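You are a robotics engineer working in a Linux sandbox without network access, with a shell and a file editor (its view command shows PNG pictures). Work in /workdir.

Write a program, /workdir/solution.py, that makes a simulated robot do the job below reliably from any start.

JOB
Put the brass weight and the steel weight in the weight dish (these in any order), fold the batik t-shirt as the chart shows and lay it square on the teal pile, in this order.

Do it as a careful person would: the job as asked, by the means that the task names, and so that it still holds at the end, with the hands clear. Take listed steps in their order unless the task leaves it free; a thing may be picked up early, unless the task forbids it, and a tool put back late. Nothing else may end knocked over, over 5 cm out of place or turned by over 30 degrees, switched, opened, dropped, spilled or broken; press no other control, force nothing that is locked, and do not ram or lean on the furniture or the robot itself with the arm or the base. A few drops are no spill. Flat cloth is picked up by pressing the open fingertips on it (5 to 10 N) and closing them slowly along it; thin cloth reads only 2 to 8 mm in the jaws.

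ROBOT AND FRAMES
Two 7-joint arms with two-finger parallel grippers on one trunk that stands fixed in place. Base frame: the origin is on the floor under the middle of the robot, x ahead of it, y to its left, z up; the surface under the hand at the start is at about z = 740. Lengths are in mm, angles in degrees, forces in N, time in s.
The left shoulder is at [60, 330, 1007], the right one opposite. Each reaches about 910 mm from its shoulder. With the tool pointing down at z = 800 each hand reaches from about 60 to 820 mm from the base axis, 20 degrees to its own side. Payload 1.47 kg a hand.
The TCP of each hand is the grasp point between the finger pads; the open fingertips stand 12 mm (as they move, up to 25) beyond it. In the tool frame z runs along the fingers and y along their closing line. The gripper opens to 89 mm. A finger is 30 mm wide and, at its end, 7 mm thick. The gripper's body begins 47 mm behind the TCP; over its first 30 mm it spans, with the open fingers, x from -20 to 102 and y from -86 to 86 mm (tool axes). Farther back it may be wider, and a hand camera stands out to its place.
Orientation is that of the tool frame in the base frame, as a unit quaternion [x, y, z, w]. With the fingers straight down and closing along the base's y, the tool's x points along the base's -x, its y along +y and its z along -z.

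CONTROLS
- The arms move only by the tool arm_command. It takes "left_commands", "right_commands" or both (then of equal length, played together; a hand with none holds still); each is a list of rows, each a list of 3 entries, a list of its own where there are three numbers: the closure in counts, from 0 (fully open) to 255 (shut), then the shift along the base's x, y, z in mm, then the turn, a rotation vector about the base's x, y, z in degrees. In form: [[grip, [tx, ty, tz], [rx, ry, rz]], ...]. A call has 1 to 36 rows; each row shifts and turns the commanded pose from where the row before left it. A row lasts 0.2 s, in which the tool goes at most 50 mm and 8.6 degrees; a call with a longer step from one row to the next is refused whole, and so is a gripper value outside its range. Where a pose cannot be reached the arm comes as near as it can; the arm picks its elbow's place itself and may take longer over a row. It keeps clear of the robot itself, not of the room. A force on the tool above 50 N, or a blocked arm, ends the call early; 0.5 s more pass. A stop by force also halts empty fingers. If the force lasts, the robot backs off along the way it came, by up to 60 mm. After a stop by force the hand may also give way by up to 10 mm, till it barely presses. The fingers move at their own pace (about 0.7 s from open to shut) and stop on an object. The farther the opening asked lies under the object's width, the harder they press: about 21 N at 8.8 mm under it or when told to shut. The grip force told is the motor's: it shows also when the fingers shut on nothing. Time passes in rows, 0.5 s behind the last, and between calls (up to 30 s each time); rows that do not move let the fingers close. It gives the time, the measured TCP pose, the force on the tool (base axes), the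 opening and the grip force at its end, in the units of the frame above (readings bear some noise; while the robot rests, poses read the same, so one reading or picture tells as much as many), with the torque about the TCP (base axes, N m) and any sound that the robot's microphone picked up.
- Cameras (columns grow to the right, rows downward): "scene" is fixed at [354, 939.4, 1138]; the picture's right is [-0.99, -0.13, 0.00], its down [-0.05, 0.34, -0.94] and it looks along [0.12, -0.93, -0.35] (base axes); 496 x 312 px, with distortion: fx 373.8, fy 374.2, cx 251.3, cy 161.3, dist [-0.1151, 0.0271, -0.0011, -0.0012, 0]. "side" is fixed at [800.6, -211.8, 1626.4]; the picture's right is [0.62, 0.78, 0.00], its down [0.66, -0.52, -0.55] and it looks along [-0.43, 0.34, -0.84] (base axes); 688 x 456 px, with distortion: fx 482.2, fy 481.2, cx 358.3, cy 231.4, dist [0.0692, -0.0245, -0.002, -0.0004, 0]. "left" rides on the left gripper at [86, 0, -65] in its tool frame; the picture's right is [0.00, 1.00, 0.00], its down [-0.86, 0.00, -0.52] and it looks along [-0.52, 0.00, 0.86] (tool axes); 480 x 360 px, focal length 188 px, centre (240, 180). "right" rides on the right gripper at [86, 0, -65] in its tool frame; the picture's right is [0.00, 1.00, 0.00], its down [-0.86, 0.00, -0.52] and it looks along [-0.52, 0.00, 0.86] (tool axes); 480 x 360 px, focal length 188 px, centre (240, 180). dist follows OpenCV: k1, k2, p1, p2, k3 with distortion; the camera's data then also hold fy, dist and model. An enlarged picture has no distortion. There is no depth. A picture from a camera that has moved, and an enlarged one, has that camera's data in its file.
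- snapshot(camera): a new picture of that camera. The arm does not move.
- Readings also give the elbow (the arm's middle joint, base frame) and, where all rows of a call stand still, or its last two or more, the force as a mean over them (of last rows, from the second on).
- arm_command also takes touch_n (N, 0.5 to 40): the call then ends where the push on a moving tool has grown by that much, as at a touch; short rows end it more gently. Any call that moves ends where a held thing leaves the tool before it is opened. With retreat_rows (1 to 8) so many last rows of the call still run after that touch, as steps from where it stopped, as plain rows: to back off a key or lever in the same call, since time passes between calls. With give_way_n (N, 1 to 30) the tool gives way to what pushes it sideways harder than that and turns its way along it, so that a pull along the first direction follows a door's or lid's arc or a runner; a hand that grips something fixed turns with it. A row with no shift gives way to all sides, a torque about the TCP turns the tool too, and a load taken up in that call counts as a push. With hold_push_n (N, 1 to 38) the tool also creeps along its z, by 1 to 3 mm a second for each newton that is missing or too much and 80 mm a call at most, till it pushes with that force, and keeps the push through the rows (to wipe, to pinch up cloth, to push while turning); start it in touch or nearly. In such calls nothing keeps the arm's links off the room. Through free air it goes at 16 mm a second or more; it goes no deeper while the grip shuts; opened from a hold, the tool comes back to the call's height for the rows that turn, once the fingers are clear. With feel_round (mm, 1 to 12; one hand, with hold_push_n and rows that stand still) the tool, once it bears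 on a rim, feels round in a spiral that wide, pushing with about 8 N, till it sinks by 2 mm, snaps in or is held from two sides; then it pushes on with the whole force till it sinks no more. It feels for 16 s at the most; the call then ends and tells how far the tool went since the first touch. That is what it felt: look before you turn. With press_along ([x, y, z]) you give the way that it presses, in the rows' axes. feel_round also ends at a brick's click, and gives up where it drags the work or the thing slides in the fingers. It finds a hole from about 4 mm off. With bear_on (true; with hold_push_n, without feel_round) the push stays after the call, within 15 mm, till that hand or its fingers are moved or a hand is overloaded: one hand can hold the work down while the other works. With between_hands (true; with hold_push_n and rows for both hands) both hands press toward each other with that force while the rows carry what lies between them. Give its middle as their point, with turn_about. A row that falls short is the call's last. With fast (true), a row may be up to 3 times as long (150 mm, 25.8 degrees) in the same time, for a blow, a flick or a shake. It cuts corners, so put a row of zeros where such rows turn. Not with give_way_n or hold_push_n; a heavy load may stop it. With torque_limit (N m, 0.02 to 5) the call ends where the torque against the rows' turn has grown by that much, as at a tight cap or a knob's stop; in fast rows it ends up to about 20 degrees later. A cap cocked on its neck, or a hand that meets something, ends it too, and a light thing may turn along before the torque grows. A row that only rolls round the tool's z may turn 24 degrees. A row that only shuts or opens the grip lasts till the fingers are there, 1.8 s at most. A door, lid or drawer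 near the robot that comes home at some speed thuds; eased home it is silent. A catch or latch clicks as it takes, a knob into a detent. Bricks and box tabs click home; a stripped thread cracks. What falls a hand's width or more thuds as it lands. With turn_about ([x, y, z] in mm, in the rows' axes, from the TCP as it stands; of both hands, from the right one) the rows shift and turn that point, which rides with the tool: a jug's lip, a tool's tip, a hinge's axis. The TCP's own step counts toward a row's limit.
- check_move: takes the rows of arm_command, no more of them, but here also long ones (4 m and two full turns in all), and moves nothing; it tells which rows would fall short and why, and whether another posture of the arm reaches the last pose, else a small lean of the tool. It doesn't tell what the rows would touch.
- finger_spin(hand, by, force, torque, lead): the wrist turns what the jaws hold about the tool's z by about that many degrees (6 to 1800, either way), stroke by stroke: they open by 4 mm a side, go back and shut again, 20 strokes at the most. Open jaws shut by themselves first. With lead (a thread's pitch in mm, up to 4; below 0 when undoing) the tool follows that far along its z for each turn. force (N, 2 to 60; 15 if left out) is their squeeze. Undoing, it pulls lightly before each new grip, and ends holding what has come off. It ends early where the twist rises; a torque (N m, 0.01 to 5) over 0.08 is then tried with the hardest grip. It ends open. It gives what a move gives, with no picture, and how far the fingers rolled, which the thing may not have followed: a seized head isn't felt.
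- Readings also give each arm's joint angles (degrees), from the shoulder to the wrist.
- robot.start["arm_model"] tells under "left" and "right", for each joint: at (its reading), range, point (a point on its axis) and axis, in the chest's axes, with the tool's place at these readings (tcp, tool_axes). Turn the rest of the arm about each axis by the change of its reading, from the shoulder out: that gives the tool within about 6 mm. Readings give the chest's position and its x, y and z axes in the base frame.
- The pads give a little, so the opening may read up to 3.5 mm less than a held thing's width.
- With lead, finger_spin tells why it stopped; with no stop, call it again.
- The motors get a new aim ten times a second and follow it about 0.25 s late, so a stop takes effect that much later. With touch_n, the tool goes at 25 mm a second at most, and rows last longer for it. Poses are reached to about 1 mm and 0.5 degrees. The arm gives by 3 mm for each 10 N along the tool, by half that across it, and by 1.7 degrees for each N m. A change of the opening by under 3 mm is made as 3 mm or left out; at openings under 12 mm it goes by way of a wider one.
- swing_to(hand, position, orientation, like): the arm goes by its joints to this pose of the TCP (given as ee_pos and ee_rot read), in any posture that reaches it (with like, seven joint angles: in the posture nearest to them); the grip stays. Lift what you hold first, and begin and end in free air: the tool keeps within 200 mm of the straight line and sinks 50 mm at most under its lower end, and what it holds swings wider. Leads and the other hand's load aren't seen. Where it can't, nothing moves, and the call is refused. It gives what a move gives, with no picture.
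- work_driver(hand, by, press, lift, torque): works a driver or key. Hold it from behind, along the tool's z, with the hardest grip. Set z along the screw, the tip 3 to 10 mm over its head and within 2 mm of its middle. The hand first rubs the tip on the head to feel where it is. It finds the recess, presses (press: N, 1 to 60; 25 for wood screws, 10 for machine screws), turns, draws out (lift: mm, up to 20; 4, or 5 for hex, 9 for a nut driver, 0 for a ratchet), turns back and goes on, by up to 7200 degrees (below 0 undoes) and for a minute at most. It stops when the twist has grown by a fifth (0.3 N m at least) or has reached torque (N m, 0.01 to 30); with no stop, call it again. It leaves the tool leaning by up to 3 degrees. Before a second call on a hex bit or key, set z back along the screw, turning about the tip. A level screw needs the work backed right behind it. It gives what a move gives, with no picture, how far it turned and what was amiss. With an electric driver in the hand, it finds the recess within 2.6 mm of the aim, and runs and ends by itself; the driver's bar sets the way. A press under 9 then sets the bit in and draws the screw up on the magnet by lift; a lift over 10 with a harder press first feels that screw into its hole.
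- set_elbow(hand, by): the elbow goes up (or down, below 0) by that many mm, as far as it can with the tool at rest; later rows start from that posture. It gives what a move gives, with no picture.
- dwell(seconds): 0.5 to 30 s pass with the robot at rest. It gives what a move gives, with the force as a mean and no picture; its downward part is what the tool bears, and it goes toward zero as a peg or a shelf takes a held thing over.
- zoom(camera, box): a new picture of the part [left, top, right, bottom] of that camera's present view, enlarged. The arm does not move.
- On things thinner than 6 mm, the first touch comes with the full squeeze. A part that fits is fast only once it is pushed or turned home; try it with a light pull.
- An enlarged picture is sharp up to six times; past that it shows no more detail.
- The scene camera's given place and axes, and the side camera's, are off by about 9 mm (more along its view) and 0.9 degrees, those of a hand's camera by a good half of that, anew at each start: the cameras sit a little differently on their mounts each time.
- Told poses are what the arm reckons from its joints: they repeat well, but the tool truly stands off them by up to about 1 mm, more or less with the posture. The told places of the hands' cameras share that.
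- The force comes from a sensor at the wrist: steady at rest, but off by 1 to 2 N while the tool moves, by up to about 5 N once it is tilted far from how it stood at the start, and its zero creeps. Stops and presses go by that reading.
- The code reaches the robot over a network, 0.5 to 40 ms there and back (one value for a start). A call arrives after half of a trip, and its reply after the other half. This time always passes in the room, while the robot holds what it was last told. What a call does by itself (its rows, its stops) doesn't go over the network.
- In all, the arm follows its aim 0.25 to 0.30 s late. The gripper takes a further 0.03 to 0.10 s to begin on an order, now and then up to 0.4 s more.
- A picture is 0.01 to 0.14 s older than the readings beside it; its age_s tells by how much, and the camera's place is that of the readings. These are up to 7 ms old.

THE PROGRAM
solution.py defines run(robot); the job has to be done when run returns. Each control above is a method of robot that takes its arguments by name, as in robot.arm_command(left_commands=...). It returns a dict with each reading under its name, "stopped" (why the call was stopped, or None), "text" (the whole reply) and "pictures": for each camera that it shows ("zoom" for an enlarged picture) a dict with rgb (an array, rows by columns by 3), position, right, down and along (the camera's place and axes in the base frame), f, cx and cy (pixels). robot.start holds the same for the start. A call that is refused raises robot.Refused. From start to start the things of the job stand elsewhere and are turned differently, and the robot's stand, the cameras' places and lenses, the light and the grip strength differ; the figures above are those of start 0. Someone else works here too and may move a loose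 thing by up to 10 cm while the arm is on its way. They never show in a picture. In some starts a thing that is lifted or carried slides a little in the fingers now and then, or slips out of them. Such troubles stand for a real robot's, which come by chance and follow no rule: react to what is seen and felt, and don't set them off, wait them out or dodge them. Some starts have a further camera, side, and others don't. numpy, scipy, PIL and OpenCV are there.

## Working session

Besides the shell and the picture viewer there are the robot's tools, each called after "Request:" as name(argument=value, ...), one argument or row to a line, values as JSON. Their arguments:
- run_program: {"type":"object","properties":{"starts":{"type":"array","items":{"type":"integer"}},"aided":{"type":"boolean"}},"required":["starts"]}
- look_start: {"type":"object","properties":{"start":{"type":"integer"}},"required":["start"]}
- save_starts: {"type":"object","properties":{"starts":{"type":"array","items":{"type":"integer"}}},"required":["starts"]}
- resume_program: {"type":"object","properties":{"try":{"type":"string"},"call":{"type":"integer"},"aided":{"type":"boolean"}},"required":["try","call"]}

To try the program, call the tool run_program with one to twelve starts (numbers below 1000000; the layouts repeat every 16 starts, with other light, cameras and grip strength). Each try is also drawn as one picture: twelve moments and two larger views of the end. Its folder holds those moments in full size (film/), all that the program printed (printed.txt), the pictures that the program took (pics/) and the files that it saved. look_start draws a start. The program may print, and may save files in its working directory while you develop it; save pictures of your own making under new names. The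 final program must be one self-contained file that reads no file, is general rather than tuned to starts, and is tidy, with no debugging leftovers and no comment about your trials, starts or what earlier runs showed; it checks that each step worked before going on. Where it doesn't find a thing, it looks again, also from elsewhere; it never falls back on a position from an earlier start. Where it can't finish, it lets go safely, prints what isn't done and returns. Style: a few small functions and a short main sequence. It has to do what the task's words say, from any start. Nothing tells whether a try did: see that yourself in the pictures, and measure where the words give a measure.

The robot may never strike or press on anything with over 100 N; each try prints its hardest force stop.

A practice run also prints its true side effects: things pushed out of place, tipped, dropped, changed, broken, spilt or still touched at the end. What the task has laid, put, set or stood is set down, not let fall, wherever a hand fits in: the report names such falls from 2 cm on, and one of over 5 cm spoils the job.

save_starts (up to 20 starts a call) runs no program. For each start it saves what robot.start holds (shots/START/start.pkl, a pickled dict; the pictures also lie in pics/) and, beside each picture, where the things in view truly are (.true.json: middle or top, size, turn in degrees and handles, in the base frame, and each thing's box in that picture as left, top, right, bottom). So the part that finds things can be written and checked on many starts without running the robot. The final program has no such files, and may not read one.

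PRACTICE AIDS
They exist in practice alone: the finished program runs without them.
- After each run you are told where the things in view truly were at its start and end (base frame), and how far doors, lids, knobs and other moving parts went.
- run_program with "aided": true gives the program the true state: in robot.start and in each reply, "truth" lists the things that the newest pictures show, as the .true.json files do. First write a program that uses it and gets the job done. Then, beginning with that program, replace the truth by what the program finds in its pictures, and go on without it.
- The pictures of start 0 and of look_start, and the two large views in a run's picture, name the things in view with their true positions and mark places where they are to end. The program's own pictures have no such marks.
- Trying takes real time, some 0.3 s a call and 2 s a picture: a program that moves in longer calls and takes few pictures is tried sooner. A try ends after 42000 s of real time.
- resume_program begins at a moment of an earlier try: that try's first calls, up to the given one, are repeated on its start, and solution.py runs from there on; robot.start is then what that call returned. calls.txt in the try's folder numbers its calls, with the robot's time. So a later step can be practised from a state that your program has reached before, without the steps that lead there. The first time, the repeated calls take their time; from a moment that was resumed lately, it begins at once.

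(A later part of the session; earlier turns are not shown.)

```bash
cd /workdir && sed -n 1,420p dev/main.py
```

```text
"""Puts both weights in the dish, folds the t-shirt as the chart shows and lays it on the pile.

A pose is [x, y, z of the fingertips, yaw, lean toward x, lean toward y]. At yaw 180 the fingers
close along y and the hand's camera is on the far side. Shirt measures are u (from the hem toward
the collar) and v (to the left of that).
"""
import cv2
import numpy as np
from scipy import ndimage
from scipy.interpolate import CubicHermiteSpline
from scipy.optimize import least_squares
from scipy.spatial.transform import Rotation

HANDS = ('left', 'right')
SIDE = {'left': 1, 'right': -1}
SHOULDER = {hand: np.array([60, 330 * SIDE[hand], 1007.0]) for hand in HANDS}
TIP = 25.0                  # nearly shut fingertips beyond the TCP
CAMERA_AHEAD = 86.0
TABLE = 740.0
PILE_TOP = TABLE + 42
FOLDED_WIDTH = 182.0
MAP_ORIGIN, MAP_SIZE = np.array([100, -850]), (850, 1450)
STILL = [0, 0, 0]

K = dict(W=182, end='A', hop=42, hoff=6, hz=13, hlean=10, hu=-20, lag=12, fop=54, foff=9, fforce=7, D=50, fz=16, fl=8, fr=4, tilt=0, gap=70, steps=2, fend=-12, out=65, least=5.8, gentle=0)


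class Failed(Exception):
    """A step did not work."""


def unit(angle):
    return np.array([np.cos(np.radians(angle)), np.sin(np.radians(angle))])


def other(hand):
    return HANDS[1 - HANDS.index(hand)]


# ---------------------------------------------------------------- seeing

class View:
    """A hand camera's picture, with the camera's pose corrected for its mounting error."""

    def __init__(self, picture, error):
        self.picture = picture
        axes = np.array([picture[k] for k in ('right', 'down', 'along')], float).T
        self.position = picture['position'] + axes @ error[:3]
        lens = [[picture['f'], 0, picture['cx'] - 0.5], [0, picture['f'], picture['cy'] - 0.5], [0, 0, 1]]
        self.projection = lens @ (axes @ Rotation.from_rotvec(error[3:], degrees=True).as_matrix()).T

    def pixel(self, point):
        p = self.projection @ (point - self.position)
        return p[:2] / p[2]

    def point(self, pixel, z):
        ray = np.linalg.solve(self.projection, np.r_[pixel, 1])
        return (self.position + ray * (z - self.position[2]) / ray[2])[:2]

    def map(self, z):
        """The level z from above (1 mm a pixel, columns along x) in log colours, and where it is seen."""
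        rgb = np.log(self.picture['rgb'].astype(np.float32) + 8)
        clear = np.zeros(rgb.shape[:2], np.float32)
        clear[:215] = clear[:260, 172:308] = 1      # above and between the open fingers
        light = rgb.min(axis=2)[:200]
        rgb -= np.median(rgb[:200][light >= np.percentile(light, 90)], axis=0)
        plane = self.projection @ np.c_[np.eye(3)[:, :2], np.r_[MAP_ORIGIN, z] - self.position]
        image, seen = (cv2.warpPerspective(a, plane, MAP_SIZE, flags=cv2.INTER_LINEAR | cv2.WARP_INVERSE_MAP)
                       for a in (rgb, clear))
        return cv2.GaussianBlur(image, (0, 0), 1.2), cv2.erode(seen, np.ones((7, 7))) > 0.999

    def blobs(self, colour, z, least):
        """The filled patches of a colour that are larger than least (mm2), each with whether it is seen whole."""
        image, seen = self.map(z)
        r, g, b = cv2.split(image)
        red = (r - g > 0.45) & (g - b < 0.25)
        mask = {'red': red,
                'teal': (g - r > 0.25) & (b - r > 0.15),
                'wood': (r - g > 0.25) & (r - b > 0.45) & (r - g > 0.8 * (g - b))}[colour] & seen
        labels, _ = ndimage.label(mask)
        areas = np.bincount(labels[mask], minlength=1)
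        patches = [ndimage.binary_fill_holes(labels == k) for k in np.argsort(-areas) if areas[k] > least]
        return [(patch, seen[grown(patch, 2)].all()) for patch in patches]

    def rings(self, z, radius):
        """How much of a circle of this radius stands out round each place of the map (1 at most)."""
        image, seen = self.map(z)
        gx, gy = cv2.Sobel(image, -1, 1, 0) / 8, cv2.Sobel(image, -1, 0, 1) / 8
        weight = seen / ((gx * gx + gy * gy).sum(2) + 0.03 ** 2)
        y, x = np.mgrid[-radius - 5:radius + 6, -radius - 5:radius + 6]
        ring = np.exp(-((np.hypot(x, y) - radius) / 2) ** 2)
        ring, angle = ring / ring.sum(), 2 * np.arctan2(y, x)
        return (cv2.filter2D((gx * gx - gy * gy).sum(2) * weight, -1, ring * np.cos(angle))
                + cv2.filter2D(2 * (gx * gy).sum(2) * weight, -1, ring * np.sin(angle)))


def grown(mask, by):
    return cv2.dilate(mask.astype(np.uint8), np.ones((2 * by + 1, 2 * by + 1))) > 0


def points_of(mask):
    return np.argwhere(mask)[:, ::-1] + MAP_ORIGIN


def hull(mask):
    outline = cv2.convexHull(cv2.findNonZero(mask.astype(np.uint8)))
    return cv2.fillConvexPoly(np.zeros(mask.shape, np.uint8), outline, 1) > 0


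def span(values):
    """The ends of an evenly filled range, unmoved by a few strays."""
    low, high = np.percentile(values, [5, 95])
    return np.array([low, high]) + np.array([-1, 1]) * (high - low) / 18


class Shape:
    """A flat thing in a frame that is square with its edges, with u nearest to the given heading."""

    def __init__(self, mask, heading):
        smooth = cv2.GaussianBlur(mask.astype(np.float32), (0, 0), 5)
        normals = cv2.Sobel(smooth, -1, 1, 0) + 1j * cv2.Sobel(smooth, -1, 0, 1)
        normals = normals[abs(normals) > 0.2]
        off = (np.angle(normals, deg=True) - heading + 45) % 90 - 45
        turns = np.arange(-45, 45, 0.25)
        votes = [np.exp(-(((off - turn + 45) % 90 - 45) / 5) ** 2).sum() for turn in turns]
        self.heading = heading + turns[np.argmax(votes)]
        self.axes = np.array([unit(self.heading), unit(self.heading + 90)])
        self.u, self.v = self.axes @ points_of(mask).T
        self.area = len(self.u)
        self.middle = self.at(span(self.u).mean(), span(self.v).mean())
        self.size = np.array([np.ptp(span(self.u)), np.ptp(span(self.v))])

    def at(self, u, v):
        return np.array([u, v]) @ self.axes

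    def sides(self, u, half=15):
        return span(self.v[abs(self.u - u) < half])

    def ends(self, v, half=8):
        return span(self.u[abs(self.v - v) < half])


def flower_in(view, z):
    """The middle of the five petals on the largest piece of cloth in view."""
    cloth = view.blobs('teal', z, 15000)
    petals = [points_of(patch).mean(0) for patch, whole in view.blobs('red', z, 150)
              if whole and cloth and cloth[0][0][patch].all()]
    return np.mean(petals, axis=0) if len(petals) == 5 else None


def weights_in(view):
    """The places where a round foot with a knob above it stands."""
    score = (view.rings(TABLE + 11, 22) + view.rings(TABLE + 33, 11)) / 2
    cloths = [hull(patch) for patch, _ in view.blobs('teal', TABLE + 11, 2000)]
    for petal, _ in view.blobs('red', TABLE + 11, 100):
        if any(cloth[petal].any() for cloth in cloths):
            score[grown(petal, 20)] = 0
    peaks = (score == cv2.dilate(score, np.ones((41, 41)))) & (score > 0.45)
    return list(points_of(peaks)[np.argsort(-score[peaks])].astype(float))


def dish_in(view):
    for patch, whole in view.blobs('wood', TABLE + 20, 3000):
        dish = Shape(hull(patch), 90)
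        if whole and np.allclose(sorted(dish.size), [85, 140], atol=22):
            return dish if dish.size[0] > dish.size[1] else Shape(hull(patch), 0)
    return None


def cloth_in(view, near, heading, z, convex=False):
    """The piece of teal cloth that lies at this place, if all of it is seen."""
    for patch, whole in view.blobs('teal', z, 15000):
        if whole and np.linalg.norm(points_of(patch).mean(0) - near) < 160:
            return Shape(hull(patch) if convex else patch, heading)
    return None


# ---------------------------------------------------------------- moving

def pose(xy, z, yaw=180, lean=(0, 0)):
    return np.array([*xy, z, yaw, *lean], float)


def shifted(poses, xy=(0, 0), z=0):
    return {hand: p + pose(xy, z, 0) for hand, p in poses.items()}


def rotation(p):
    return Rotation.from_rotvec([p[5], -p[4], 0], degrees=True) * Rotation.from_euler('yz', [180, p[3]], degrees=True)


def tcp(p):
    return p[:3] - TIP * rotation(p).apply([0, 0, 1])


def bearing(hand, p):
    return np.degrees(np.arctan2(*(p[:2] - SHOULDER[hand][:2])[::-1]))


def distance(hand, xy):
    return np.linalg.norm(xy - SHOULDER[hand][:2])


def reachable(hand, p, way=None):
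    """The pose with the fingers leant away from the shoulder as far as the arm's length demands."""
    p = p.copy()
    for _ in range(60):
        axis = rotation(p).apply([0, 0, 1])
        wrist = p[:3] - 272 * axis - SHOULDER[hand]
        if np.hypot(wrist @ axis, np.linalg.norm(np.cross(wrist, axis)) - 76) < 632:
            break
        p[4:] += unit(bearing(hand, p) if way is None else way)
    return p


def elbow_up(model, hand, p):
    """The joint angles that reach the pose with the arm in an upright plane."""
    def miss(angles):
        place, turn = np.array(model['tcp'], float), Rotation.from_matrix(np.transpose(model['tool_axes']))
        for axis, point, change in reversed(list(zip(model['axis'], model['point'], angles - model['at']))):
            joint = Rotation.from_rotvec(np.multiply(axis, change), degrees=True)
            place, turn = point + joint.apply(place - point), joint * turn
        place[2] += SHOULDER[hand][2]
        return np.r_[place - tcp(p), 5 * (turn * rotation(p).inv()).as_rotvec(degrees=True), 0.2 * angles[2]]
    swivel = -SIDE[hand] * bearing(hand, p)
    return least_squares(miss, [swivel, 10, 0, 100, 0, 80, swivel - SIDE[hand] * (180 - p[3])]).x


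def counts(opening):
    return int(round(255 * (1 - opening / 89)))


class Arms:
    """The two arms and their cameras."""

    def __init__(self, robot):
        self.robot = robot
        self.state = robot.start
        self.closure = {hand: 0 for hand in HANDS}
        self.camera_error = {hand: np.zeros(6) for hand in HANDS}

    def pose(self, hand):
        turn = Rotation.from_quat(self.state[hand + '_ee_rot'])
        axis = turn.apply([0, 0, 1])
        slant = max(np.hypot(*axis[:2]), 1e-9)
        tip = self.state[hand + '_ee_pos'] + TIP * axis
        p = pose(tip[:2], tip[2], 0, axis[:2] / slant * np.degrees(np.arctan2(slant, -axis[2])))
        yaw = -(rotation(p).inv() * turn).as_rotvec(degrees=True)[2]
        wound = bearing(hand, p) + 180 + SIDE[hand] * self.state[hand + '_joint angles'][6]
        p[3] = yaw + 360 * round((wound - yaw) / 360)
        return p

    def opening(self, hand):
        return self.state[hand + '_opening']

    def command(self, rows, **options):
        self.state = self.robot.arm_command(**{hand + '_commands': rows[hand] for hand in rows}, **options)
        stop = self.state['stopped']
        if stop and ('left the tool' not in stop or any(self.closure[hand] == 255 for hand in rows)):
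            raise Failed(stop)

    def move(self, *waypoints, step=45, **options):
        """Takes the hands through waypoints ({hand: pose}), by at most step mm a row."""
        last = {hand: self.pose(hand) for hand in waypoints[0]}
        rows = {hand: [] for hand in last}
        for goal in waypoints:
            count = int(max(max(np.linalg.norm(tcp(goal[hand]) - tcp(last[hand])) / step,
                                np.linalg.norm((goal[hand] - last[hand])[3:]) / 7.5) for hand in last)) + 1
            for hand in last:
                way = np.linspace(last[hand], goal[hand], count + 1)
                rows[hand] += [[self.closure[hand], (tcp(b) - tcp(a)).tolist(),
                                (rotation(b) * rotation(a).inv()).as_rotvec(degrees=True).tolist()]
                               for a, b in zip(way, way[1:])]
            last = goal
        for first in range(0, len(rows[hand]), 36):
            self.command({hand: rows[hand][first:first + 36] for hand in rows}, **options)

    def swing(self, hand, p):
        """Goes through free air to the pose and ends with the elbow up."""
        like = elbow_up(self.robot.start['arm_model'][hand], hand, p)
        try:
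            self.state = self.robot.swing_to(hand=hand, position=tcp(p).tolist(),
                                             orientation=rotation(p).as_quat().tolist(), like=like.tolist())
        except self.robot.Refused as why:
            print('refused', why)
            self.move({hand: p})

    def grip(self, hands, opening):
        self.closure.update({hand: counts(opening) for hand in hands})
        self.command({hand: [[self.closure[hand], STILL, STILL]] for hand in hands})

    def park(self, hand):
        rest = pose((340, 480 * SIDE[hand]), 960)
        if np.linalg.norm(self.pose(hand)[:3] - rest[:3]) > 20:
            self.swing(hand, rest)

    def look(self, hand, p):
        """A picture from this pose, with the other hand out of the way."""
        self.park(other(hand))
        self.closure[hand] = 0
        self.move({hand: reachable(hand, p)})
        return View(self.robot.snapshot(camera=hand)['pictures'][hand], self.camera_error[hand])

    def look_at(self, xy, z, hand=None, lean=0):
        """A picture from the height z with this place amid its clear part; at lean 15 it is from straight above."""
        hand = hand or min(HANDS, key=lambda h: distance(h, xy))
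        p = pose(xy, z, 180, (lean, 0))
        for _ in range(3):
            leant = reachable(hand, p)
            camera, ray = rotation(leant).apply([[CAMERA_AHEAD, 0, -90], [-0.27, 0, 1]])
            p[:2] = xy - (camera + ray * (TABLE - z - camera[2]) / ray[2])[:2]
        return self.look(hand, p)

    def find(self, name, finder, xy, z, hand=None, lean=0):
        """Looks at a place, then round it from higher up, till the finder sees its thing."""
        for shift in ([0, 0], [0, 0], [-70, 0], [70, 0], [0, -150], [0, 150]):
            found = finder(self.look_at(np.add(xy, shift), z, hand, lean))
            if found is not None:
                return found
            z = max(z, 1060)
        raise Failed(f'cannot find {name}')


def calibrate(arms, hand, flower):
    """Finds the camera's mounting error from pictures of the flower at several turns and heights."""
    sightings = []
    for turn, z, behind, aside in ((0, 1020, 110, 0), (0, 900, 40, 110), (0, 900, 110, -40), (90, 900, 130, -70),
                                   (90, 1000, 30, 60), (-70, 900, 30, 80), (-70, 1000, 90, -20)):
        ahead = unit(turn * SIDE[hand])
        place = flower + (behind - CAMERA_AHEAD) * ahead - aside * SIDE[hand] * np.array([ahead[1], -ahead[0]])
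        view = arms.look(hand, pose(place, z, 180 + turn * SIDE[hand]))
        seen = flower_in(view, TABLE + 4)
        if seen is not None:
            sightings.append((view.picture, view.pixel(np.r_[seen, TABLE + 4])))
    if len(sightings) < 4:
        raise Failed('cannot see the flower to set the cameras by')

    def misfit(x):
        gaps = [View(picture, x[:6]).point(pixel, TABLE + 4) - x[6:] for picture, pixel in sightings]
        return np.r_[np.ravel(gaps) / 0.7, x[:3] / 4, x[3:6] / 0.4]
    fit = least_squares(misfit, np.r_[np.zeros(6), flower], loss='soft_l1', f_scale=2)
    print('calib', hand, len(sightings), fit.x.round(2), (fit.fun[:-6] * .7).round(1))
    arms.camera_error[hand] = fit.x[:6]
    return fit.x[6:]


# ---------------------------------------------------------------- the weights

def in_dish(dish, xy):
    return (abs(dish.axes @ (xy - dish.middle)) < [50, 25]).all()


def loose_weights(arms, dish, flower):
    """The weights that stand outside the dish, the nearest to it first."""
    found = []
    for hand in HANDS:
        for xy in weights_in(arms.look_at(flower + [-170, 190 * SIDE[hand]], 1000, hand)):
            if not in_dish(dish, xy) and all(np.linalg.norm(xy - known) > 30 for known in found):
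                found.append(xy)
    return sorted(found, key=lambda xy: np.linalg.norm(xy - dish.middle))


def carry_weight(arms, weight, dish, slot):
    """Takes a weight by its knob and sets it down in one half of the dish."""
    hand = min(HANDS, key=lambda h: max(distance(h, weight), distance(h, dish.middle)))

    def nearest(view):
        return min((xy for xy in weights_in(view) if not in_dish(dish, xy) and np.linalg.norm(xy - weight) < 130),
                   key=lambda xy: np.linalg.norm(xy - weight), default=None)
    weight = arms.find('the weight', nearest, weight, 880, hand)
    print('weight', weight)
    knob = {hand: reachable(hand, pose(weight, TABLE + 16))}
    arms.closure[hand] = counts(50)
    arms.move(shifted(knob, z=50))
    arms.move(knob, touch_n=6)
    arms.grip([hand], 0)
    if not 10 < arms.opening(hand) < 26:
        raise Failed('the knob is not in the fingers')
    place = {hand: reachable(hand, pose(dish.middle + 28 * slot * dish.axes[0], TABLE + 21.5))}
    arms.move(shifted(knob, z=32), shifted(place, z=27), place, step=30)
    arms.grip([hand], 32)
    arms.move(shifted(place, z=90))


def put_weights(arms, flower):
    for slot in (1, -1, 0, 0, 0):
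        dish = arms.find('the dish', dish_in, flower + [-220, 300], 1000)
        view = arms.look_at(dish.middle, 880)
        dish = dish_in(view) or dish
        inside = [xy for xy in weights_in(view) if in_dish(dish, xy)]
        print('dish', dish.middle, dish.heading, dish.size, inside)
        if len(inside) == 2:
            return
        slot = -np.sign((inside[0] - dish.middle) @ dish.axes[0]) if inside else 1
        loose = loose_weights(arms, dish, flower)
        print('loose', loose)
        try:
            if loose:
                carry_weight(arms, loose[0], dish, slot)
        except Failed as why:
            print('retry', why)
            let_go(arms)
    raise Failed('the weights are not both in the dish')


# ---------------------------------------------------------------- the shirt

def let_go(arms):
    arms.grip(HANDS, 45)
    arms.move({hand: pose(arms.pose(hand)[:2], max(arms.pose(hand)[2], 850), arms.pose(hand)[3], arms.pose(hand)[4:])
               for hand in HANDS})


def pinch(arms, grips, opening, outward, least=1.2, force=7):
    """Presses the open fingertips on the cloth and closes them along it; lets go again if they hold too little."""
    for hand in reversed(HANDS):
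        if hand in grips:
            arms.swing(hand, reachable(hand, shifted(grips, (0, 60 * SIDE[hand]), 120)[hand]))
    arms.closure.update({hand: counts(opening) for hand in grips})
    arms.move(shifted(grips, z=70), grips)
```

```bash
cd /workdir && sed -n 420,1000p dev/main.py
```

```text
    arms.move(shifted(grips, z=70), grips)
    if max(np.linalg.norm((arms.pose(hand) - grips[hand])[:3]) for hand in grips) > 12:
        raise Failed('the hands do not get to the cloth')
    steps = [opening] * 2 + list(np.linspace(opening, 0, K['steps'] + 1)) + [0]
    arms.closure.update({hand: 255 for hand in grips})
    arms.command({hand: [[counts(s), STILL, STILL] for s in steps] for hand in grips},
                 hold_push_n=force, press_along=[0, 0, -1])
    mark(arms, 'pinch', grips)
    if min(arms.opening(hand) for hand in grips) < least:
        held = shifted({hand: arms.pose(hand) for hand in grips}, z=8)
        arms.move(held)
        release(arms, held, outward)
        raise Failed('the fingers hold too few layers')


def release(arms, poses, way, stroke=50):
    """Opens the fingers and strokes the pinched edge flat along the way it was laid."""
    mark(arms, 'release', poses)
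    arms.grip(poses, 22)
    arms.move(shifted(poses, stroke * way), shifted(poses, stroke * way, 80), step=20)


def mark(arms, name, hands=()):
    pass


def turn_face_down(arms, shirt):
    """Lifts the shirt by its left fold line and lays it down across the table, back up and that side folded in."""
    middle = shirt.sides(shirt.u.min() + 100, 60).mean()
    hem, top = shirt.ends(middle + K['W'] / 2 + 2)
    print('shirt', shirt.heading, shirt.at(hem, middle), top - hem)
    length = top - hem - 29
    start, centre = shirt.at(hem + 18 + length / 2, middle + K['W'] / 2 + 2), shirt.at(hem, middle)
    slant = np.linalg.norm(reachable('right', pose(shirt.at(top - 11, middle + K['W'] / 2 + 2), TABLE + 10, 180, 20 * shirt.axes[0]),
                                     shirt.heading)[4:])

    def line(xy, z, heading, lean=20):
        return {'left': reachable('left', pose(xy - length / 2 * unit(heading), z, 180 + heading)),
                'right': reachable('right', pose(xy + length / 2 * unit(heading), z + 15 * np.sin(np.radians(lean)),
                                                 180 + heading, lean * unit(heading)))}
    pinch(arms, line(start, TABLE + 6, shirt.heading, slant), 32, np.zeros(2))
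    end = np.array([max(centre[0] + 25, 318), centre[1]])
    lift = np.array([min(start[0], 490), start[1] - 60])
    arms.move(line(start - [0, 10], TABLE + 50, shirt.heading, slant), line(lift, TABLE + 220, shirt.heading - 10),
              line(lift - [0, 30], TABLE + 345, -30), line(end + [322, 0], TABLE + 350, -75),
              line(end + [352, 0], TABLE + 345, -90), step=35)
    mark(arms, 'hang')
    laid = line(end, TABLE + 12, -90)
    arms.move(line(end + [332, 0], TABLE + 315, -90), line(end + [222, 0], TABLE + 210, -90),
              line(end + [42, 0], TABLE + 47, -90), laid, step=25)
    release(arms, laid, np.array([-1, 0]), 45)
    return end + [160, 0]


def arc(start, length, height, angle):
    """How far along and how high a pinched edge is at this angle of its fold."""
    angle = np.radians(angle)
    return length * (1 - np.cos(angle)) / 2, start + (height - start) * angle / np.pi + 0.4 * length * np.sin(angle)


def fold_side(arms, shirt):
    """Folds the far side and its sleeve in."""
    hem = shirt.u.min()
    near, far = shirt.sides(hem + 40)
    hem = shirt.ends(far - 25)[0]
    tip = shirt.v.max()
    cuff = shirt.u[shirt.v > tip - 12].mean() - 4
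    print('half', shirt.heading, shirt.at(hem, near), far - near, shirt.sides(hem + 220) - near, tip - shirt.sides(cuff, 5)[0], cuff - hem, shirt.u.max() - hem)
    way = -shirt.axes[1]
    grips = {'left': shirt.at(hem + 20, far - 11), 'right': shirt.at(cuff, tip - 11)}
    travel = {'left': 2 * (far - near - K['W']) - 64, 'right': 2 * (tip - shirt.sides(cuff, 25)[0] - K['W']) - 64}

    def at(angle):
        points = {hand: arc(TABLE + 6, travel[hand], TABLE + 13, angle) for hand in HANDS}
        return {hand: reachable(hand, pose(grips[hand] + along * way, z, 180 + shirt.heading)) for hand, (along, z) in points.items()}
    pinch(arms, at(0), 30, -way)
    arms.move(*[at(angle) for angle in range(15, 181, 15)], step=35)
    release(arms, at(180), way, 45)
    return shirt.at(hem + 220, near + K['W'] / 2 + 14)


def pair(xy, z, heading, lean, left_turn=180, right_lean=0, tilt=0):
    """Both hands side by side across a strip of cloth, closing along the heading; the left one leans outward."""
    along, across = unit(heading), unit(heading + 90)
    return {'left': reachable('left', pose(xy - K['gap'] * across, z + 15 * np.sin(np.radians(lean)), heading + 90 + left_turn, lean * across + tilt * along)),
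            'right': reachable('right', pose(xy + K['gap'] * across, z + 15 * np.sin(np.radians(right_lean)), heading + 270, -right_lean * across + tilt * along))}


def fold_hem(arms, strip):
    """Draws the strip to the left, out of the pile's way, and folds the hem up to the collar."""
    middle = strip.sides(strip.u.min() + 40).mean()
    hem = np.mean([strip.ends(middle + v)[0] for v in (-65, 65)])
    target = strip.sides(hem + 400).mean() - 3
    print('strip', strip.heading, strip.at(hem, middle), np.array([np.ptp(strip.sides(hem + u)) for u in (30, 130, 230, 340, 400)]), target - middle, strip.u.max() - hem)
    opening, off = K['hop'], K['hoff']
    travel = strip.u.max() - K['hu'] - hem - 2 * (opening - off) - 3
    shift = max(0, -134 - strip.at(strip.u.max() + max(0, -K['hu']) - opening / 2, middle)[1])
    print('shift', shift, 'collar to', strip.at(strip.u.max() - opening / 2 - shift, target))

    def at(angle, back):
        along, z = arc(TABLE + 10, travel, TABLE + K['hz'], angle)
        return pair(strip.at(hem + opening / 2 - off + along - back, middle + (target - middle) * angle / 180), z,
                    strip.heading, 3 + (K['hlean'] - 3) * min(1, angle / 90), 0, 2)
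    pinch(arms, at(0, 0), opening, -strip.axes[0])
    arms.move(at(15, 0), at(30, 0), at(45, 0), at(45, shift + K['lag']), step=35)
    arms.move(*[at(angle, shift) for angle in range(60, 181, 15)], step=35)
    release(arms, at(180, shift), strip.axes[0], 45)
    return strip.at(strip.u.max() - 115 - shift, target)


def push_pile(arms, pile, middle, heading):
    """Steers the pile to this place and heading with two fingertips against the side of its lowest shirt."""
    (x0, y0), (x1, y1) = pile.middle, middle
    way = np.sign(y1 - y0)
    course = CubicHermiteSpline([0, 1], [x0, x1], np.tan(np.radians([pile.heading, heading])) * (y0 - y1))

    def fingers(share, gap, z):
        turn = np.degrees(np.arctan(course(share, 1) / (y0 - y1)))
        inward = way * unit(turn + 90)
        xy = [course(share), y0 + share * (y1 - y0)] + 3 * unit(turn) - (100 + gap) * inward
        return {'right': pose(xy, TABLE + z, 180 - 90 * way + turn, (17 - 3 * way) * inward)}
    arms.closure['right'] = 0
    arms.swing('right', fingers(0, 25, 110)['right'])
    arms.move(fingers(0, 25, -3))
    arms.move(*[fingers(share, 0, -3) for share in np.linspace(0, 1, 9)], step=16)
    arms.move(fingers(1, 30, 0))
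    arms.move(fingers(1, 30, 130))


def lay_on_pile(arms, packet, pile, tried=0, top=PILE_TOP):
    """Lifts the folded shirt by its fold and lays it on the pile, turned over."""
    sign = 1 if K['end'] == 'A' else -1
    if sign > 0:
        middle = packet.sides(packet.u.min() + 50, 25).mean()
        edge = packet.ends(middle, 70)[0]
    else:
        middle = packet.sides(packet.u.max() - 60, 25).mean()
        edge = np.mean([np.percentile(packet.u[(packet.v - middle) * k > 0], 99.95) for k in (1, -1)])
    print('packet', packet.heading, packet.middle, packet.size, np.ptp(packet.u), middle - span(packet.v).mean())
    print('pile', pile.heading, pile.middle, pile.size, np.ptp(pile.u))
    opening, off = K['fop'] + 4 * tried, K['foff'] + 2 * tried
    hang = 218 - (opening - off)

    def lifted(along, z, tilt=0):
        return pair(packet.at(edge + sign * (opening / 2 - off + along), middle), TABLE + z, packet.heading, K['fl'], 180, K['fr'], sign * tilt)

    def over(ahead, z):
        centre = span(pile.v).mean()
        end = pile.ends(centre, 40)[0] + 113 - sign * (113 - (opening - off + K['fend']))
        return pair(pile.at(end + sign * ahead, centre), top + z, pile.heading - 180, 13, 180, K['fr'])
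    pinch(arms, lifted(0, 26, K['tilt']), opening, -sign * packet.axes[0], K['least'] if tried < 2 else 1.2, K['fforce'])
    arms.move(lifted(10, 60), lifted(0.6 * hang, hang), lifted(0.6 * hang, hang + 75), step=35)
    D = K['D']
    path = [over(x * hang + f * D, h * hang + 10) for x, h, f in ((.7, .85, 1), (.49, .7, .9), (.23, .45, .7), (.08, .24, .5), (.01, .075, .35))]
    if K['gentle']:
        arms.move(over(hang + 30, hang + 25), step=40)
        mark(arms, 'over')
        path[0] = over(0.75 * hang + D, hang - 5)
    else:
        arms.move(over(hang + K['out'], hang + 30), over(hang + K['out'], 0.85 * hang + 10), step=40)
        mark(arms, 'over')
    arms.move(*path[:3], step=28)
    mark(arms, 'half')
    arms.move(*path[3:], over(0, K['fz']), step=22)
    release(arms, over(0, K['fz']), -sign * pile.axes[0], opening - off + 4)


def persist(arms, step):
    """Does a step; where it fails, lets go and does it anew."""
    for tried in range(3):
        try:
            return step(tried)
        except Failed as why:
            print('retry', why)
            let_go(arms)
    raise Failed('three tries failed')


def run(robot):
    arms = Arms(robot)
    for hand in HANDS:
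        arms.park(hand)
    flower = arms.find('the shirt', lambda view: flower_in(view, TABLE + 4), np.array([560, -50]), 1060, 'right', 15)
    for hand in HANDS:
        flower = calibrate(arms, hand, flower)
    put_weights(arms, flower)

    def cloth(near, heading, level, z, convex=False):
        return arms.find('the shirt', lambda view: cloth_in(view, near, heading, level, convex), near, z, 'right', 15)
    place = turn_face_down(arms, cloth(flower - [40, 0], 0, TABLE + 2, 1110))
    place = fold_side(arms, cloth(place, -90, TABLE + 4, 1060))
    place = persist(arms, lambda tried: fold_hem(arms, cloth(place, -90, TABLE + 6, 960)))
    home = cloth(flower + [-130, -420], 0, PILE_TOP - 10, 1080, True)
    home = cloth(home.middle, 0, PILE_TOP - 10, 990, True)
    print('home', home.heading, home.middle)
    way = -280 - home.middle[1]
    ahead = home.middle[0] - way * np.tan(np.radians(home.heading / 2))
    near = np.array([np.clip(np.clip(ahead, max(420, flower[0] - 165), 480), ahead - 0.15 * way, ahead + 0.15 * way), -280])
    print('near', near)
    push_pile(arms, home, near, 0)
    pile = cloth(near, 0, PILE_TOP - 10, 990, True)
    persist(arms, lambda tried: lay_on_pile(arms, cloth(place, -90, TABLE + 10, 960), pile, tried))
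    done = cloth(pile.middle, pile.heading, PILE_TOP + 8, 1020, True)
    print('done', done.heading, done.middle, done.size)
    mark(arms, 'done')
    push_pile(arms, pile, home.middle, home.heading)
    done = cloth(home.middle, home.heading, PILE_TOP + 8, 1020, True)
    print('back', done.heading, done.middle, done.size)
    mark(arms, 'done')
```

Request:
run_program(
  starts=[208,84,69,71,72,92,81,82,83,86,73,93],
  aided=true,
)

```text
start 208: the program ran to its end; ended at 315 s after 202 calls; force stops 0; side effects: none; picture: runs/018_start208/film.png
truly, at the start (base frame, mm): brass weight middle [390.0, 250.0, 758.0], turned -77.0 degrees; weight dish top [290.0, 350.0, 745.0], turned -90.0 degrees; steel weight middle [391.0, -211.0, 758.0], turned -109.0 degrees; batik t-shirt middle [456.0, 20.0, 742.0], its own corners (two of the hem, then the upper outer ends) [[224.0, 187.0, 742.0], [225.0, -146.0, 744.0], [571.0, -232.0, 743.0], [571.0, 273.0, 743.0]], the middle of its top edge [659.0, 20.0, 742.0], 100% lying open; folding chart middle [793.0, 91.0, 873.0], turned -94.0 degrees; weight dish middle [290.0, 350.0, 751.0], turned -90.0 degrees; folded batik t-shirt middle [345.0, -390.0, 771.0], turned -100.0 degrees; folded batik t-shirt middle [355.0, -393.0, 750.0], turned -103.0 degrees
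truly, at the end (base frame, mm): brass weight middle [290.0, 379.0, 763.0], turned -78.0 degrees; weight dish top [290.0, 350.0, 745.0], turned -90.0 degrees; steel weight middle [290.0, 323.0, 763.0], turned -109.0 degrees; batik t-shirt middle [359.0, -397.0, 792.0], its own corners (two of the hem, then the upper outer ends) [[485.0, -314.0, 775.0], [430.0, -497.0, 782.0], [390.0, -362.0, 789.0], [448.0, -425.0, 786.0]], the middle of its top edge [458.0, -441.0, 778.0], 31% lying open; weight dish middle [290.0, 350.0, 751.0], turned -90.0 degrees; folded batik t-shirt middle [346.0, -387.0, 771.0], turned -100.0 degrees; folded batik t-shirt middle [355.0, -394.0, 750.0], turned -101.0 degrees

start 84: the program ran to its end; ended at 328 s after 201 calls; force stops 0; side effects: none; picture: runs/018_start84/film.png
truly, at the start (base frame, mm): brass weight middle [280.0, -10.0, 760.0], turned -90.0 degrees; weight dish top [290.0, 200.0, 745.0], turned -90.0 degrees; steel weight middle [385.0, -377.0, 758.0], turned -92.0 degrees; batik t-shirt middle [456.0, -130.0, 742.0], its own corners (two of the hem, then the upper outer ends) [[224.0, 37.0, 742.0], [225.0, -296.0, 744.0], [571.0, -382.0, 743.0], [571.0, 123.0, 743.0]], the middle of its top edge [659.0, -130.0, 742.0], 100% lying open; weight dish middle [290.0, 200.0, 751.0], turned -90.0 degrees; folded batik t-shirt middle [358.0, -590.0, 771.0], turned -113.0 degrees
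truly, at the end (base frame, mm): brass weight middle [294.0, 218.0, 763.0], turned -92.0 degrees; weight dish top [292.0, 192.0, 745.0], turned -91.0 degrees; steel weight middle [291.0, 162.0, 763.0], turned -94.0 degrees; batik t-shirt middle [390.0, -606.0, 791.0], its own corners (two of the hem, then the upper outer ends) [[515.0, -519.0, 773.0], [426.0, -732.0, 760.0], [443.0, -580.0, 787.0], [485.0, -629.0, 770.0]], the middle of its top edge [478.0, -660.0, 761.0], 31% lying open; folded batik t-shirt middle [363.0, -591.0, 771.0], turned -106.0 degrees; folded batik t-shirt middle [376.0, -587.0, 750.0], turned -102.0 degrees; weight dish middle [292.0, 192.0, 751.0], turned -91.0 degrees

start 69: the program ran to its end; ended at 327 s after 201 calls; force stops 0; side effects: none; picture: runs/018_start69/film.png
truly, at the start (base frame, mm): brass weight middle [399.0, 202.0, 758.0], turned -124.0 degrees; weight dish top [290.0, 300.0, 745.0], turned -90.0 degrees; steel weight middle [333.0, -250.0, 758.0], turned -97.0 degrees; batik t-shirt middle [456.0, -30.0, 742.0], its own corners (two of the hem, then the upper outer ends) [[225.0, 137.0, 742.0], [225.0, -196.0, 742.0], [571.0, -282.0, 743.0], [571.0, 223.0, 743.0]], the middle of its top edge [659.0, -30.0, 742.0], 100% lying open; weight dish middle [290.0, 300.0, 751.0], turned -90.0 degrees; folded batik t-shirt middle [414.0, -432.0, 771.0], turned -68.0 degrees; folded batik t-shirt middle [422.0, -424.0, 750.0], turned -70.0 degrees; folding chart middle [825.0, -131.0, 873.0], turned -102.0 degrees
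truly, at the end (base frame, mm): brass weight middle [291.0, 328.0, 763.0], turned -124.0 degrees; weight dish top [290.0, 300.0, 745.0], turned -90.0 degrees; steel weight middle [292.0, 274.0, 763.0], turned -97.0 degrees; batik t-shirt middle [437.0, -417.0, 796.0], its own corners (two of the hem, then the upper outer ends) [[463.0, -299.0, 760.0], [494.0, -453.0, 783.0], [503.0, -381.0, 783.0], [512.0, -430.0, 802.0]], the middle of its top edge [520.0, -357.0, 769.0], 29% lying open; folded batik t-shirt middle [416.0, -432.0, 771.0], turned -71.0 degrees; weight dish middle [290.0, 300.0, 751.0], turned -90.0 degrees; folded batik t-shirt middle [424.0, -426.0, 750.0], turned -70.0 degrees

start 71: the program ran to its end; ended at 298 s after 183 calls; force stops 0; side effects: none; picture: runs/018_start71/film.png
truly, at the start (base frame, mm): brass weight middle [331.0, 90.0, 760.0], turned -105.0 degrees; weight dish top [340.0, 300.0, 745.0], turned -90.0 degrees; steel weight middle [354.0, -227.0, 758.0], turned -81.0 degrees; batik t-shirt middle [506.0, -30.0, 742.0], its own corners (two of the hem, then the upper outer ends) [[274.0, 137.0, 742.0], [275.0, -196.0, 742.0], [621.0, -282.0, 743.0], [621.0, 223.0, 743.0]], the middle of its top edge [709.0, -30.0, 742.0], 100% lying open; weight dish middle [340.0, 300.0, 751.0], turned -90.0 degrees; folded batik t-shirt middle [468.0, -449.0, 771.0], turned -65.0 degrees; folded batik t-shirt middle [475.0, -444.0, 750.0], turned -67.0 degrees
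truly, at the end (base frame, mm): brass weight middle [340.0, 328.0, 763.0], turned -105.0 degrees; weight dish top [340.0, 300.0, 745.0], turned -90.0 degrees; steel weight middle [342.0, 271.0, 763.0], turned -81.0 degrees; batik t-shirt middle [462.0, -453.0, 792.0], its own corners (two of the hem, then the upper outer ends) [[525.0, -330.0, 787.0], [586.0, -455.0, 788.0], [460.0, -397.0, 795.0], [526.0, -489.0, 797.0]], the middle of its top edge [570.0, -419.0, 786.0], 29% lying open; folded batik t-shirt middle [468.0, -447.0, 771.0], turned -66.0 degrees; weight dish middle [340.0, 300.0, 751.0], turned -90.0 degrees; folded batik t-shirt middle [476.0, -445.0, 750.0], turned -66.0 degrees

start 72: the program ran to its end; ended at 299 s after 185 calls; force stops 0; side effects: tee pile was pushed out of place; picture: runs/018_start72/film.png
truly, at the start (base frame, mm): brass weight middle [391.0, 174.0, 758.0], turned -78.0 degrees; weight dish top [340.0, 300.0, 745.0], turned -90.0 degrees; steel weight middle [328.0, -143.0, 760.0], turned -83.0 degrees; batik t-shirt middle [506.0, -30.0, 742.0], its own corners (two of the hem, then the upper outer ends) [[275.0, 137.0, 742.0], [275.0, -196.0, 743.0], [621.0, -282.0, 743.0], [621.0, 223.0, 743.0]], the middle of its top edge [709.0, -30.0, 742.0], 100% lying open; weight dish middle [340.0, 300.0, 751.0], turned -90.0 degrees; folding chart middle [880.0, -65.0, 873.0], turned -79.0 degrees; folded batik t-shirt middle [432.0, -450.0, 771.0], turned -80.0 degrees; folded batik t-shirt middle [443.0, -438.0, 750.0], turned -83.0 degrees
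truly, at the end (base frame, mm): brass weight middle [342.0, 329.0, 763.0], turned -79.0 degrees; weight dish top [340.0, 300.0, 745.0], turned -90.0 degrees; steel weight middle [342.0, 273.0, 763.0], turned -82.0 degrees; batik t-shirt middle [394.0, 71.0, 751.0], its own corners (two of the hem, then the upper outer ends) [[373.0, -57.0, 742.0], [437.0, -32.0, 747.0], [336.0, 51.0, 755.0], [466.0, 54.0, 749.0]], the middle of its top edge [391.0, -36.0, 742.0], 26% lying open; weight dish middle [340.0, 300.0, 751.0], turned -90.0 degrees
CRASH

start 92: the program ran to its end; ended at 327 s after 201 calls; force stops 0; side effects: none; picture: runs/018_start92/film.png
truly, at the start (base frame, mm): brass weight middle [387.0, 69.0, 758.0], turned -106.0 degrees; weight dish top [390.0, 200.0, 745.0], turned -90.0 degrees; steel weight middle [384.0, -251.0, 760.0], turned -85.0 degrees; batik t-shirt middle [556.0, -130.0, 742.0], its own corners (two of the hem, then the upper outer ends) [[325.0, 37.0, 742.0], [325.0, -296.0, 743.0], [671.0, -382.0, 743.0], [671.0, 123.0, 743.0]], the middle of its top edge [759.0, -130.0, 742.0], 100% lying open; weight dish middle [390.0, 200.0, 751.0], turned -90.0 degrees
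truly, at the end (base frame, mm): brass weight middle [391.0, 229.0, 763.0], turned -105.0 degrees; weight dish top [391.0, 191.0, 745.0], turned -90.0 degrees; steel weight middle [390.0, 174.0, 763.0], turned -83.0 degrees; batik t-shirt middle [475.0, -567.0, 795.0], its own corners (two of the hem, then the upper outer ends) [[503.0, -463.0, 793.0], [566.0, -600.0, 787.0], [514.0, -513.0, 783.0], [540.0, -568.0, 818.0]], the middle of its top edge [588.0, -501.0, 784.0], 29% lying open; folded batik t-shirt middle [481.0, -564.0, 771.0], turned -62.0 degrees; folded batik t-shirt middle [488.0, -562.0, 750.0], turned -61.0 degrees; weight dish middle [391.0, 191.0, 751.0], turned -90.0 degrees

start 81: the program ran to its end; ended at 292 s after 185 calls; force stops 0; side effects: tee pile was pushed out of place; picture: runs/018_start81/film.png
truly, at the start (base frame, mm): brass weight middle [386.0, -13.0, 760.0], turned -96.0 degrees; weight dish top [390.0, 200.0, 745.0], turned -90.0 degrees; steel weight middle [491.0, -357.0, 758.0], turned -71.0 degrees; batik t-shirt middle [556.0, -130.0, 742.0], its own corners (two of the hem, then the upper outer ends) [[324.0, 36.0, 742.0], [325.0, -296.0, 742.0], [671.0, -382.0, 743.0], [671.0, 122.0, 743.0]], the middle of its top edge [759.0, -130.0, 742.0], 100% lying open; weight dish middle [390.0, 200.0, 751.0], turned -90.0 degrees; folded batik t-shirt middle [514.0, -592.0, 771.0], turned -76.0 degrees; folded batik t-shirt middle [524.0, -580.0, 750.0], turned -79.0 degrees
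truly, at the end (base frame, mm): brass weight middle [392.0, 228.0, 763.0], turned -97.0 degrees; weight dish top [390.0, 200.0, 745.0], turned -90.0 degrees; steel weight middle [390.0, 170.0, 763.0], turned -71.0 degrees; batik t-shirt middle [428.0, -41.0, 751.0], its own corners (two of the hem, then the upper outer ends) [[407.0, -139.0, 744.0], [456.0, -130.0, 749.0], [383.0, -68.0, 754.0], [483.0, -77.0, 747.0]], the middle of its top edge [413.0, -160.0, 742.0], 29% lying open; folded batik t-shirt middle [472.0, -315.0, 771.0], turned -91.0 degrees; folded batik t-shirt middle [482.0, -311.0, 750.0], turned -90.0 degrees; folding chart middle [911.0, -235.0, 873.0], turned -89.0 degrees; weight dish middle [390.0, 200.0, 751.0], turned -90.0 degrees
CRASH

start 82: the program ran to its end; ended at 296 s after 185 calls; force stops 0; side effects: tee pile was pushed out of place; picture: runs/018_start82/film.png
truly, at the start (base frame, mm): brass weight middle [275.0, -15.0, 760.0], turned -94.0 degrees; weight dish top [290.0, 200.0, 745.0], turned -90.0 degrees; steel weight middle [392.0, -367.0, 758.0], turned -105.0 degrees; batik t-shirt middle [456.0, -130.0, 742.0], its own corners (two of the hem, then the upper outer ends) [[224.0, 37.0, 742.0], [225.0, -296.0, 742.0], [571.0, -382.0, 743.0], [571.0, 123.0, 743.0]], the middle of its top edge [659.0, -130.0, 742.0], 100% lying open; weight dish middle [290.0, 200.0, 751.0], turned -90.0 degrees; folded batik t-shirt middle [446.0, -546.0, 771.0], turned -108.0 degrees; folded batik t-shirt middle [455.0, -544.0, 750.0], turned -111.0 degrees
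truly, at the end (base frame, mm): brass weight middle [292.0, 228.0, 763.0], turned -95.0 degrees; weight dish top [290.0, 200.0, 745.0], turned -90.0 degrees; steel weight middle [289.0, 171.0, 763.0], turned -105.0 degrees; batik t-shirt middle [394.0, -9.0, 750.0], its own corners (two of the hem, then the upper outer ends) [[371.0, -100.0, 745.0], [458.0, -95.0, 751.0], [337.0, -37.0, 753.0], [443.0, -47.0, 745.0]], the middle of its top edge [391.0, -129.0, 742.0], 29% lying open; folded batik t-shirt middle [479.0, -279.0, 771.0], turned -88.0 degrees; folded batik t-shirt middle [490.0, -276.0, 750.0], turned -89.0 degrees; folding chart middle [807.0, -55.0, 873.0], turned -84.0 degrees; weight dish middle [290.0, 200.0, 751.0], turned -90.0 degrees
CRASH

start 83: the program ran to its end; ended at 300 s after 191 calls; force stops 0; side effects: tee pile was pushed out of place; picture: runs/018_start83/film.png
truly, at the start (base frame, mm): brass weight middle [279.0, 132.0, 760.0], turned -89.0 degrees; weight dish top [290.0, 350.0, 745.0], turned -90.0 degrees; steel weight middle [313.0, -196.0, 758.0], turned -89.0 degrees; batik t-shirt middle [456.0, 20.0, 742.0], its own corners (two of the hem, then the upper outer ends) [[224.0, 186.0, 742.0], [225.0, -146.0, 742.0], [571.0, -232.0, 743.0], [571.0, 272.0, 743.0]], the middle of its top edge [659.0, 20.0, 742.0], 100% lying open; weight dish middle [290.0, 350.0, 751.0], turned -90.0 degrees; folding chart middle [784.0, 93.0, 873.0], turned -92.0 degrees; folded batik t-shirt middle [471.0, -434.0, 771.0], turned -115.0 degrees; folded batik t-shirt middle [480.0, -430.0, 750.0], turned -118.0 degrees
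truly, at the end (base frame, mm): brass weight middle [291.0, 378.0, 763.0], turned -90.0 degrees; weight dish top [290.0, 350.0, 745.0], turned -90.0 degrees; steel weight middle [291.0, 321.0, 763.0], turned -89.0 degrees; batik t-shirt middle [401.0, -8.0, 751.0], its own corners (two of the hem, then the upper outer ends) [[376.0, -117.0, 744.0], [437.0, -105.0, 746.0], [345.0, -37.0, 750.0], [461.0, -38.0, 746.0]], the middle of its top edge [395.0, -119.0, 742.0], 27% lying open; folded batik t-shirt middle [478.0, -279.0, 771.0], turned -87.0 degrees; folded batik t-shirt middle [491.0, -277.0, 750.0], turned -89.0 degrees; folding chart middle [784.0, 93.0, 873.0], turned -92.0 degrees
CRASH

start 86: the program ran to its end; ended at 285 s after 166 calls; force stops 0; side effects: none; picture: runs/018_start86/film.png
truly, at the start (base frame, mm): brass weight middle [469.0, 188.0, 758.0], turned -91.0 degrees; weight dish top [440.0, 300.0, 745.0], turned -90.0 degrees; steel weight middle [449.0, -236.0, 758.0], turned -62.0 degrees; batik t-shirt middle [606.0, -30.0, 742.0], its own corners (two of the hem, then the upper outer ends) [[375.0, 136.0, 742.0], [375.0, -196.0, 742.0], [721.0, -282.0, 743.0], [721.0, 222.0, 743.0]], the middle of its top edge [809.0, -30.0, 742.0], 100% lying open; weight dish middle [440.0, 300.0, 751.0], turned -90.0 degrees; folded batik t-shirt middle [537.0, -445.0, 771.0], turned -73.0 degrees; folded batik t-shirt middle [546.0, -434.0, 750.0], turned -75.0 degrees
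truly, at the end (base frame, mm): brass weight middle [441.0, 330.0, 763.0], turned -91.0 degrees; weight dish top [440.0, 300.0, 745.0], turned -90.0 degrees; steel weight middle [441.0, 273.0, 763.0], turned -62.0 degrees; batik t-shirt middle [482.0, -362.0, 771.0], its own corners (two of the hem, then the upper outer ends) [[575.0, -354.0, 799.0], [568.0, -485.0, 786.0], [439.0, -283.0, 753.0], [538.0, -316.0, 750.0]], the middle of its top edge [506.0, -323.0, 742.0], 32% lying open; folded batik t-shirt middle [540.0, -453.0, 771.0], turned -73.0 degrees; folded batik t-shirt middle [549.0, -445.0, 750.0], turned -74.0 degrees; weight dish middle [440.0, 300.0, 751.0], turned -90.0 degrees

start 73: the program ran to its end; ended at 291 s after 185 calls; force stops 0; side effects: tee pile was pushed out of place; picture: runs/018_start73/film.png
truly, at the start (base frame, mm): brass weight middle [441.0, 124.0, 758.0], turned -69.0 degrees; weight dish top [340.0, 250.0, 745.0], turned -90.0 degrees; steel weight middle [372.0, -291.0, 758.0], turned -81.0 degrees; batik t-shirt middle [506.0, -80.0, 742.0], its own corners (two of the hem, then the upper outer ends) [[275.0, 87.0, 742.0], [275.0, -246.0, 742.0], [621.0, -332.0, 743.0], [621.0, 173.0, 743.0]], the middle of its top edge [709.0, -80.0, 742.0], 100% lying open; weight dish middle [340.0, 250.0, 751.0], turned -90.0 degrees; folding chart middle [843.0, -25.0, 873.0], turned -86.0 degrees; folded batik t-shirt middle [479.0, -557.0, 771.0], turned -82.0 degrees; folded batik t-shirt middle [491.0, -547.0, 750.0], turned -85.0 degrees
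truly, at the end (base frame, mm): brass weight middle [340.0, 278.0, 763.0], turned -70.0 degrees; weight dish top [340.0, 250.0, 745.0], turned -90.0 degrees; steel weight middle [340.0, 222.0, 763.0], turned -81.0 degrees; batik t-shirt middle [395.0, -9.0, 751.0], its own corners (two of the hem, then the upper outer ends) [[373.0, -109.0, 749.0], [448.0, -105.0, 749.0], [336.0, -36.0, 752.0], [450.0, -40.0, 747.0]], the middle of its top edge [389.0, -126.0, 742.0], 29% lying open; folded batik t-shirt middle [456.0, -283.0, 771.0], turned -89.0 degrees; folded batik t-shirt middle [468.0, -277.0, 750.0], turned -89.0 degrees; folding chart middle [843.0, -25.0, 873.0], turned -86.0 degrees; weight dish middle [340.0, 250.0, 751.0], turned -90.0 degrees
CRASH

start 93: the program ran to its end; ended at 294 s after 185 calls; force stops 0; side effects: tee pile was pushed out of place; picture: runs/018_start93/film.png
truly, at the start (base frame, mm): brass weight middle [446.0, 135.0, 758.0], turned -84.0 degrees; weight dish top [390.0, 250.0, 745.0], turned -90.0 degrees; steel weight middle [381.0, -200.0, 760.0], turned -81.0 degrees; batik t-shirt middle [556.0, -80.0, 742.0], its own corners (two of the hem, then the upper outer ends) [[325.0, 87.0, 742.0], [325.0, -246.0, 743.0], [671.0, -332.0, 743.0], [671.0, 173.0, 743.0]], the middle of its top edge [759.0, -80.0, 742.0], 100% lying open; weight dish middle [390.0, 250.0, 751.0], turned -90.0 degrees; folded batik t-shirt middle [561.0, -534.0, 771.0], turned -61.0 degrees; folded batik t-shirt middle [567.0, -530.0, 750.0], turned -64.0 degrees
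truly, at the end (base frame, mm): brass weight middle [391.0, 278.0, 763.0], turned -83.0 degrees; weight dish top [390.0, 250.0, 745.0], turned -90.0 degrees; steel weight middle [393.0, 223.0, 763.0], turned -81.0 degrees; batik t-shirt middle [427.0, -14.0, 751.0], its own corners (two of the hem, then the upper outer ends) [[407.0, -114.0, 744.0], [465.0, -97.0, 751.0], [367.0, -48.0, 750.0], [482.0, -52.0, 745.0]], the middle of its top edge [417.0, -134.0, 742.0], 29% lying open; folded batik t-shirt middle [479.0, -285.0, 771.0], turned -89.0 degrees; folded batik t-shirt middle [491.0, -279.0, 750.0], turned -89.0 degrees; weight dish middle [390.0, 250.0, 751.0], turned -90.0 degrees; folding chart middle [925.0, -11.0, 873.0], turned -87.0 degrees
CRASH
```

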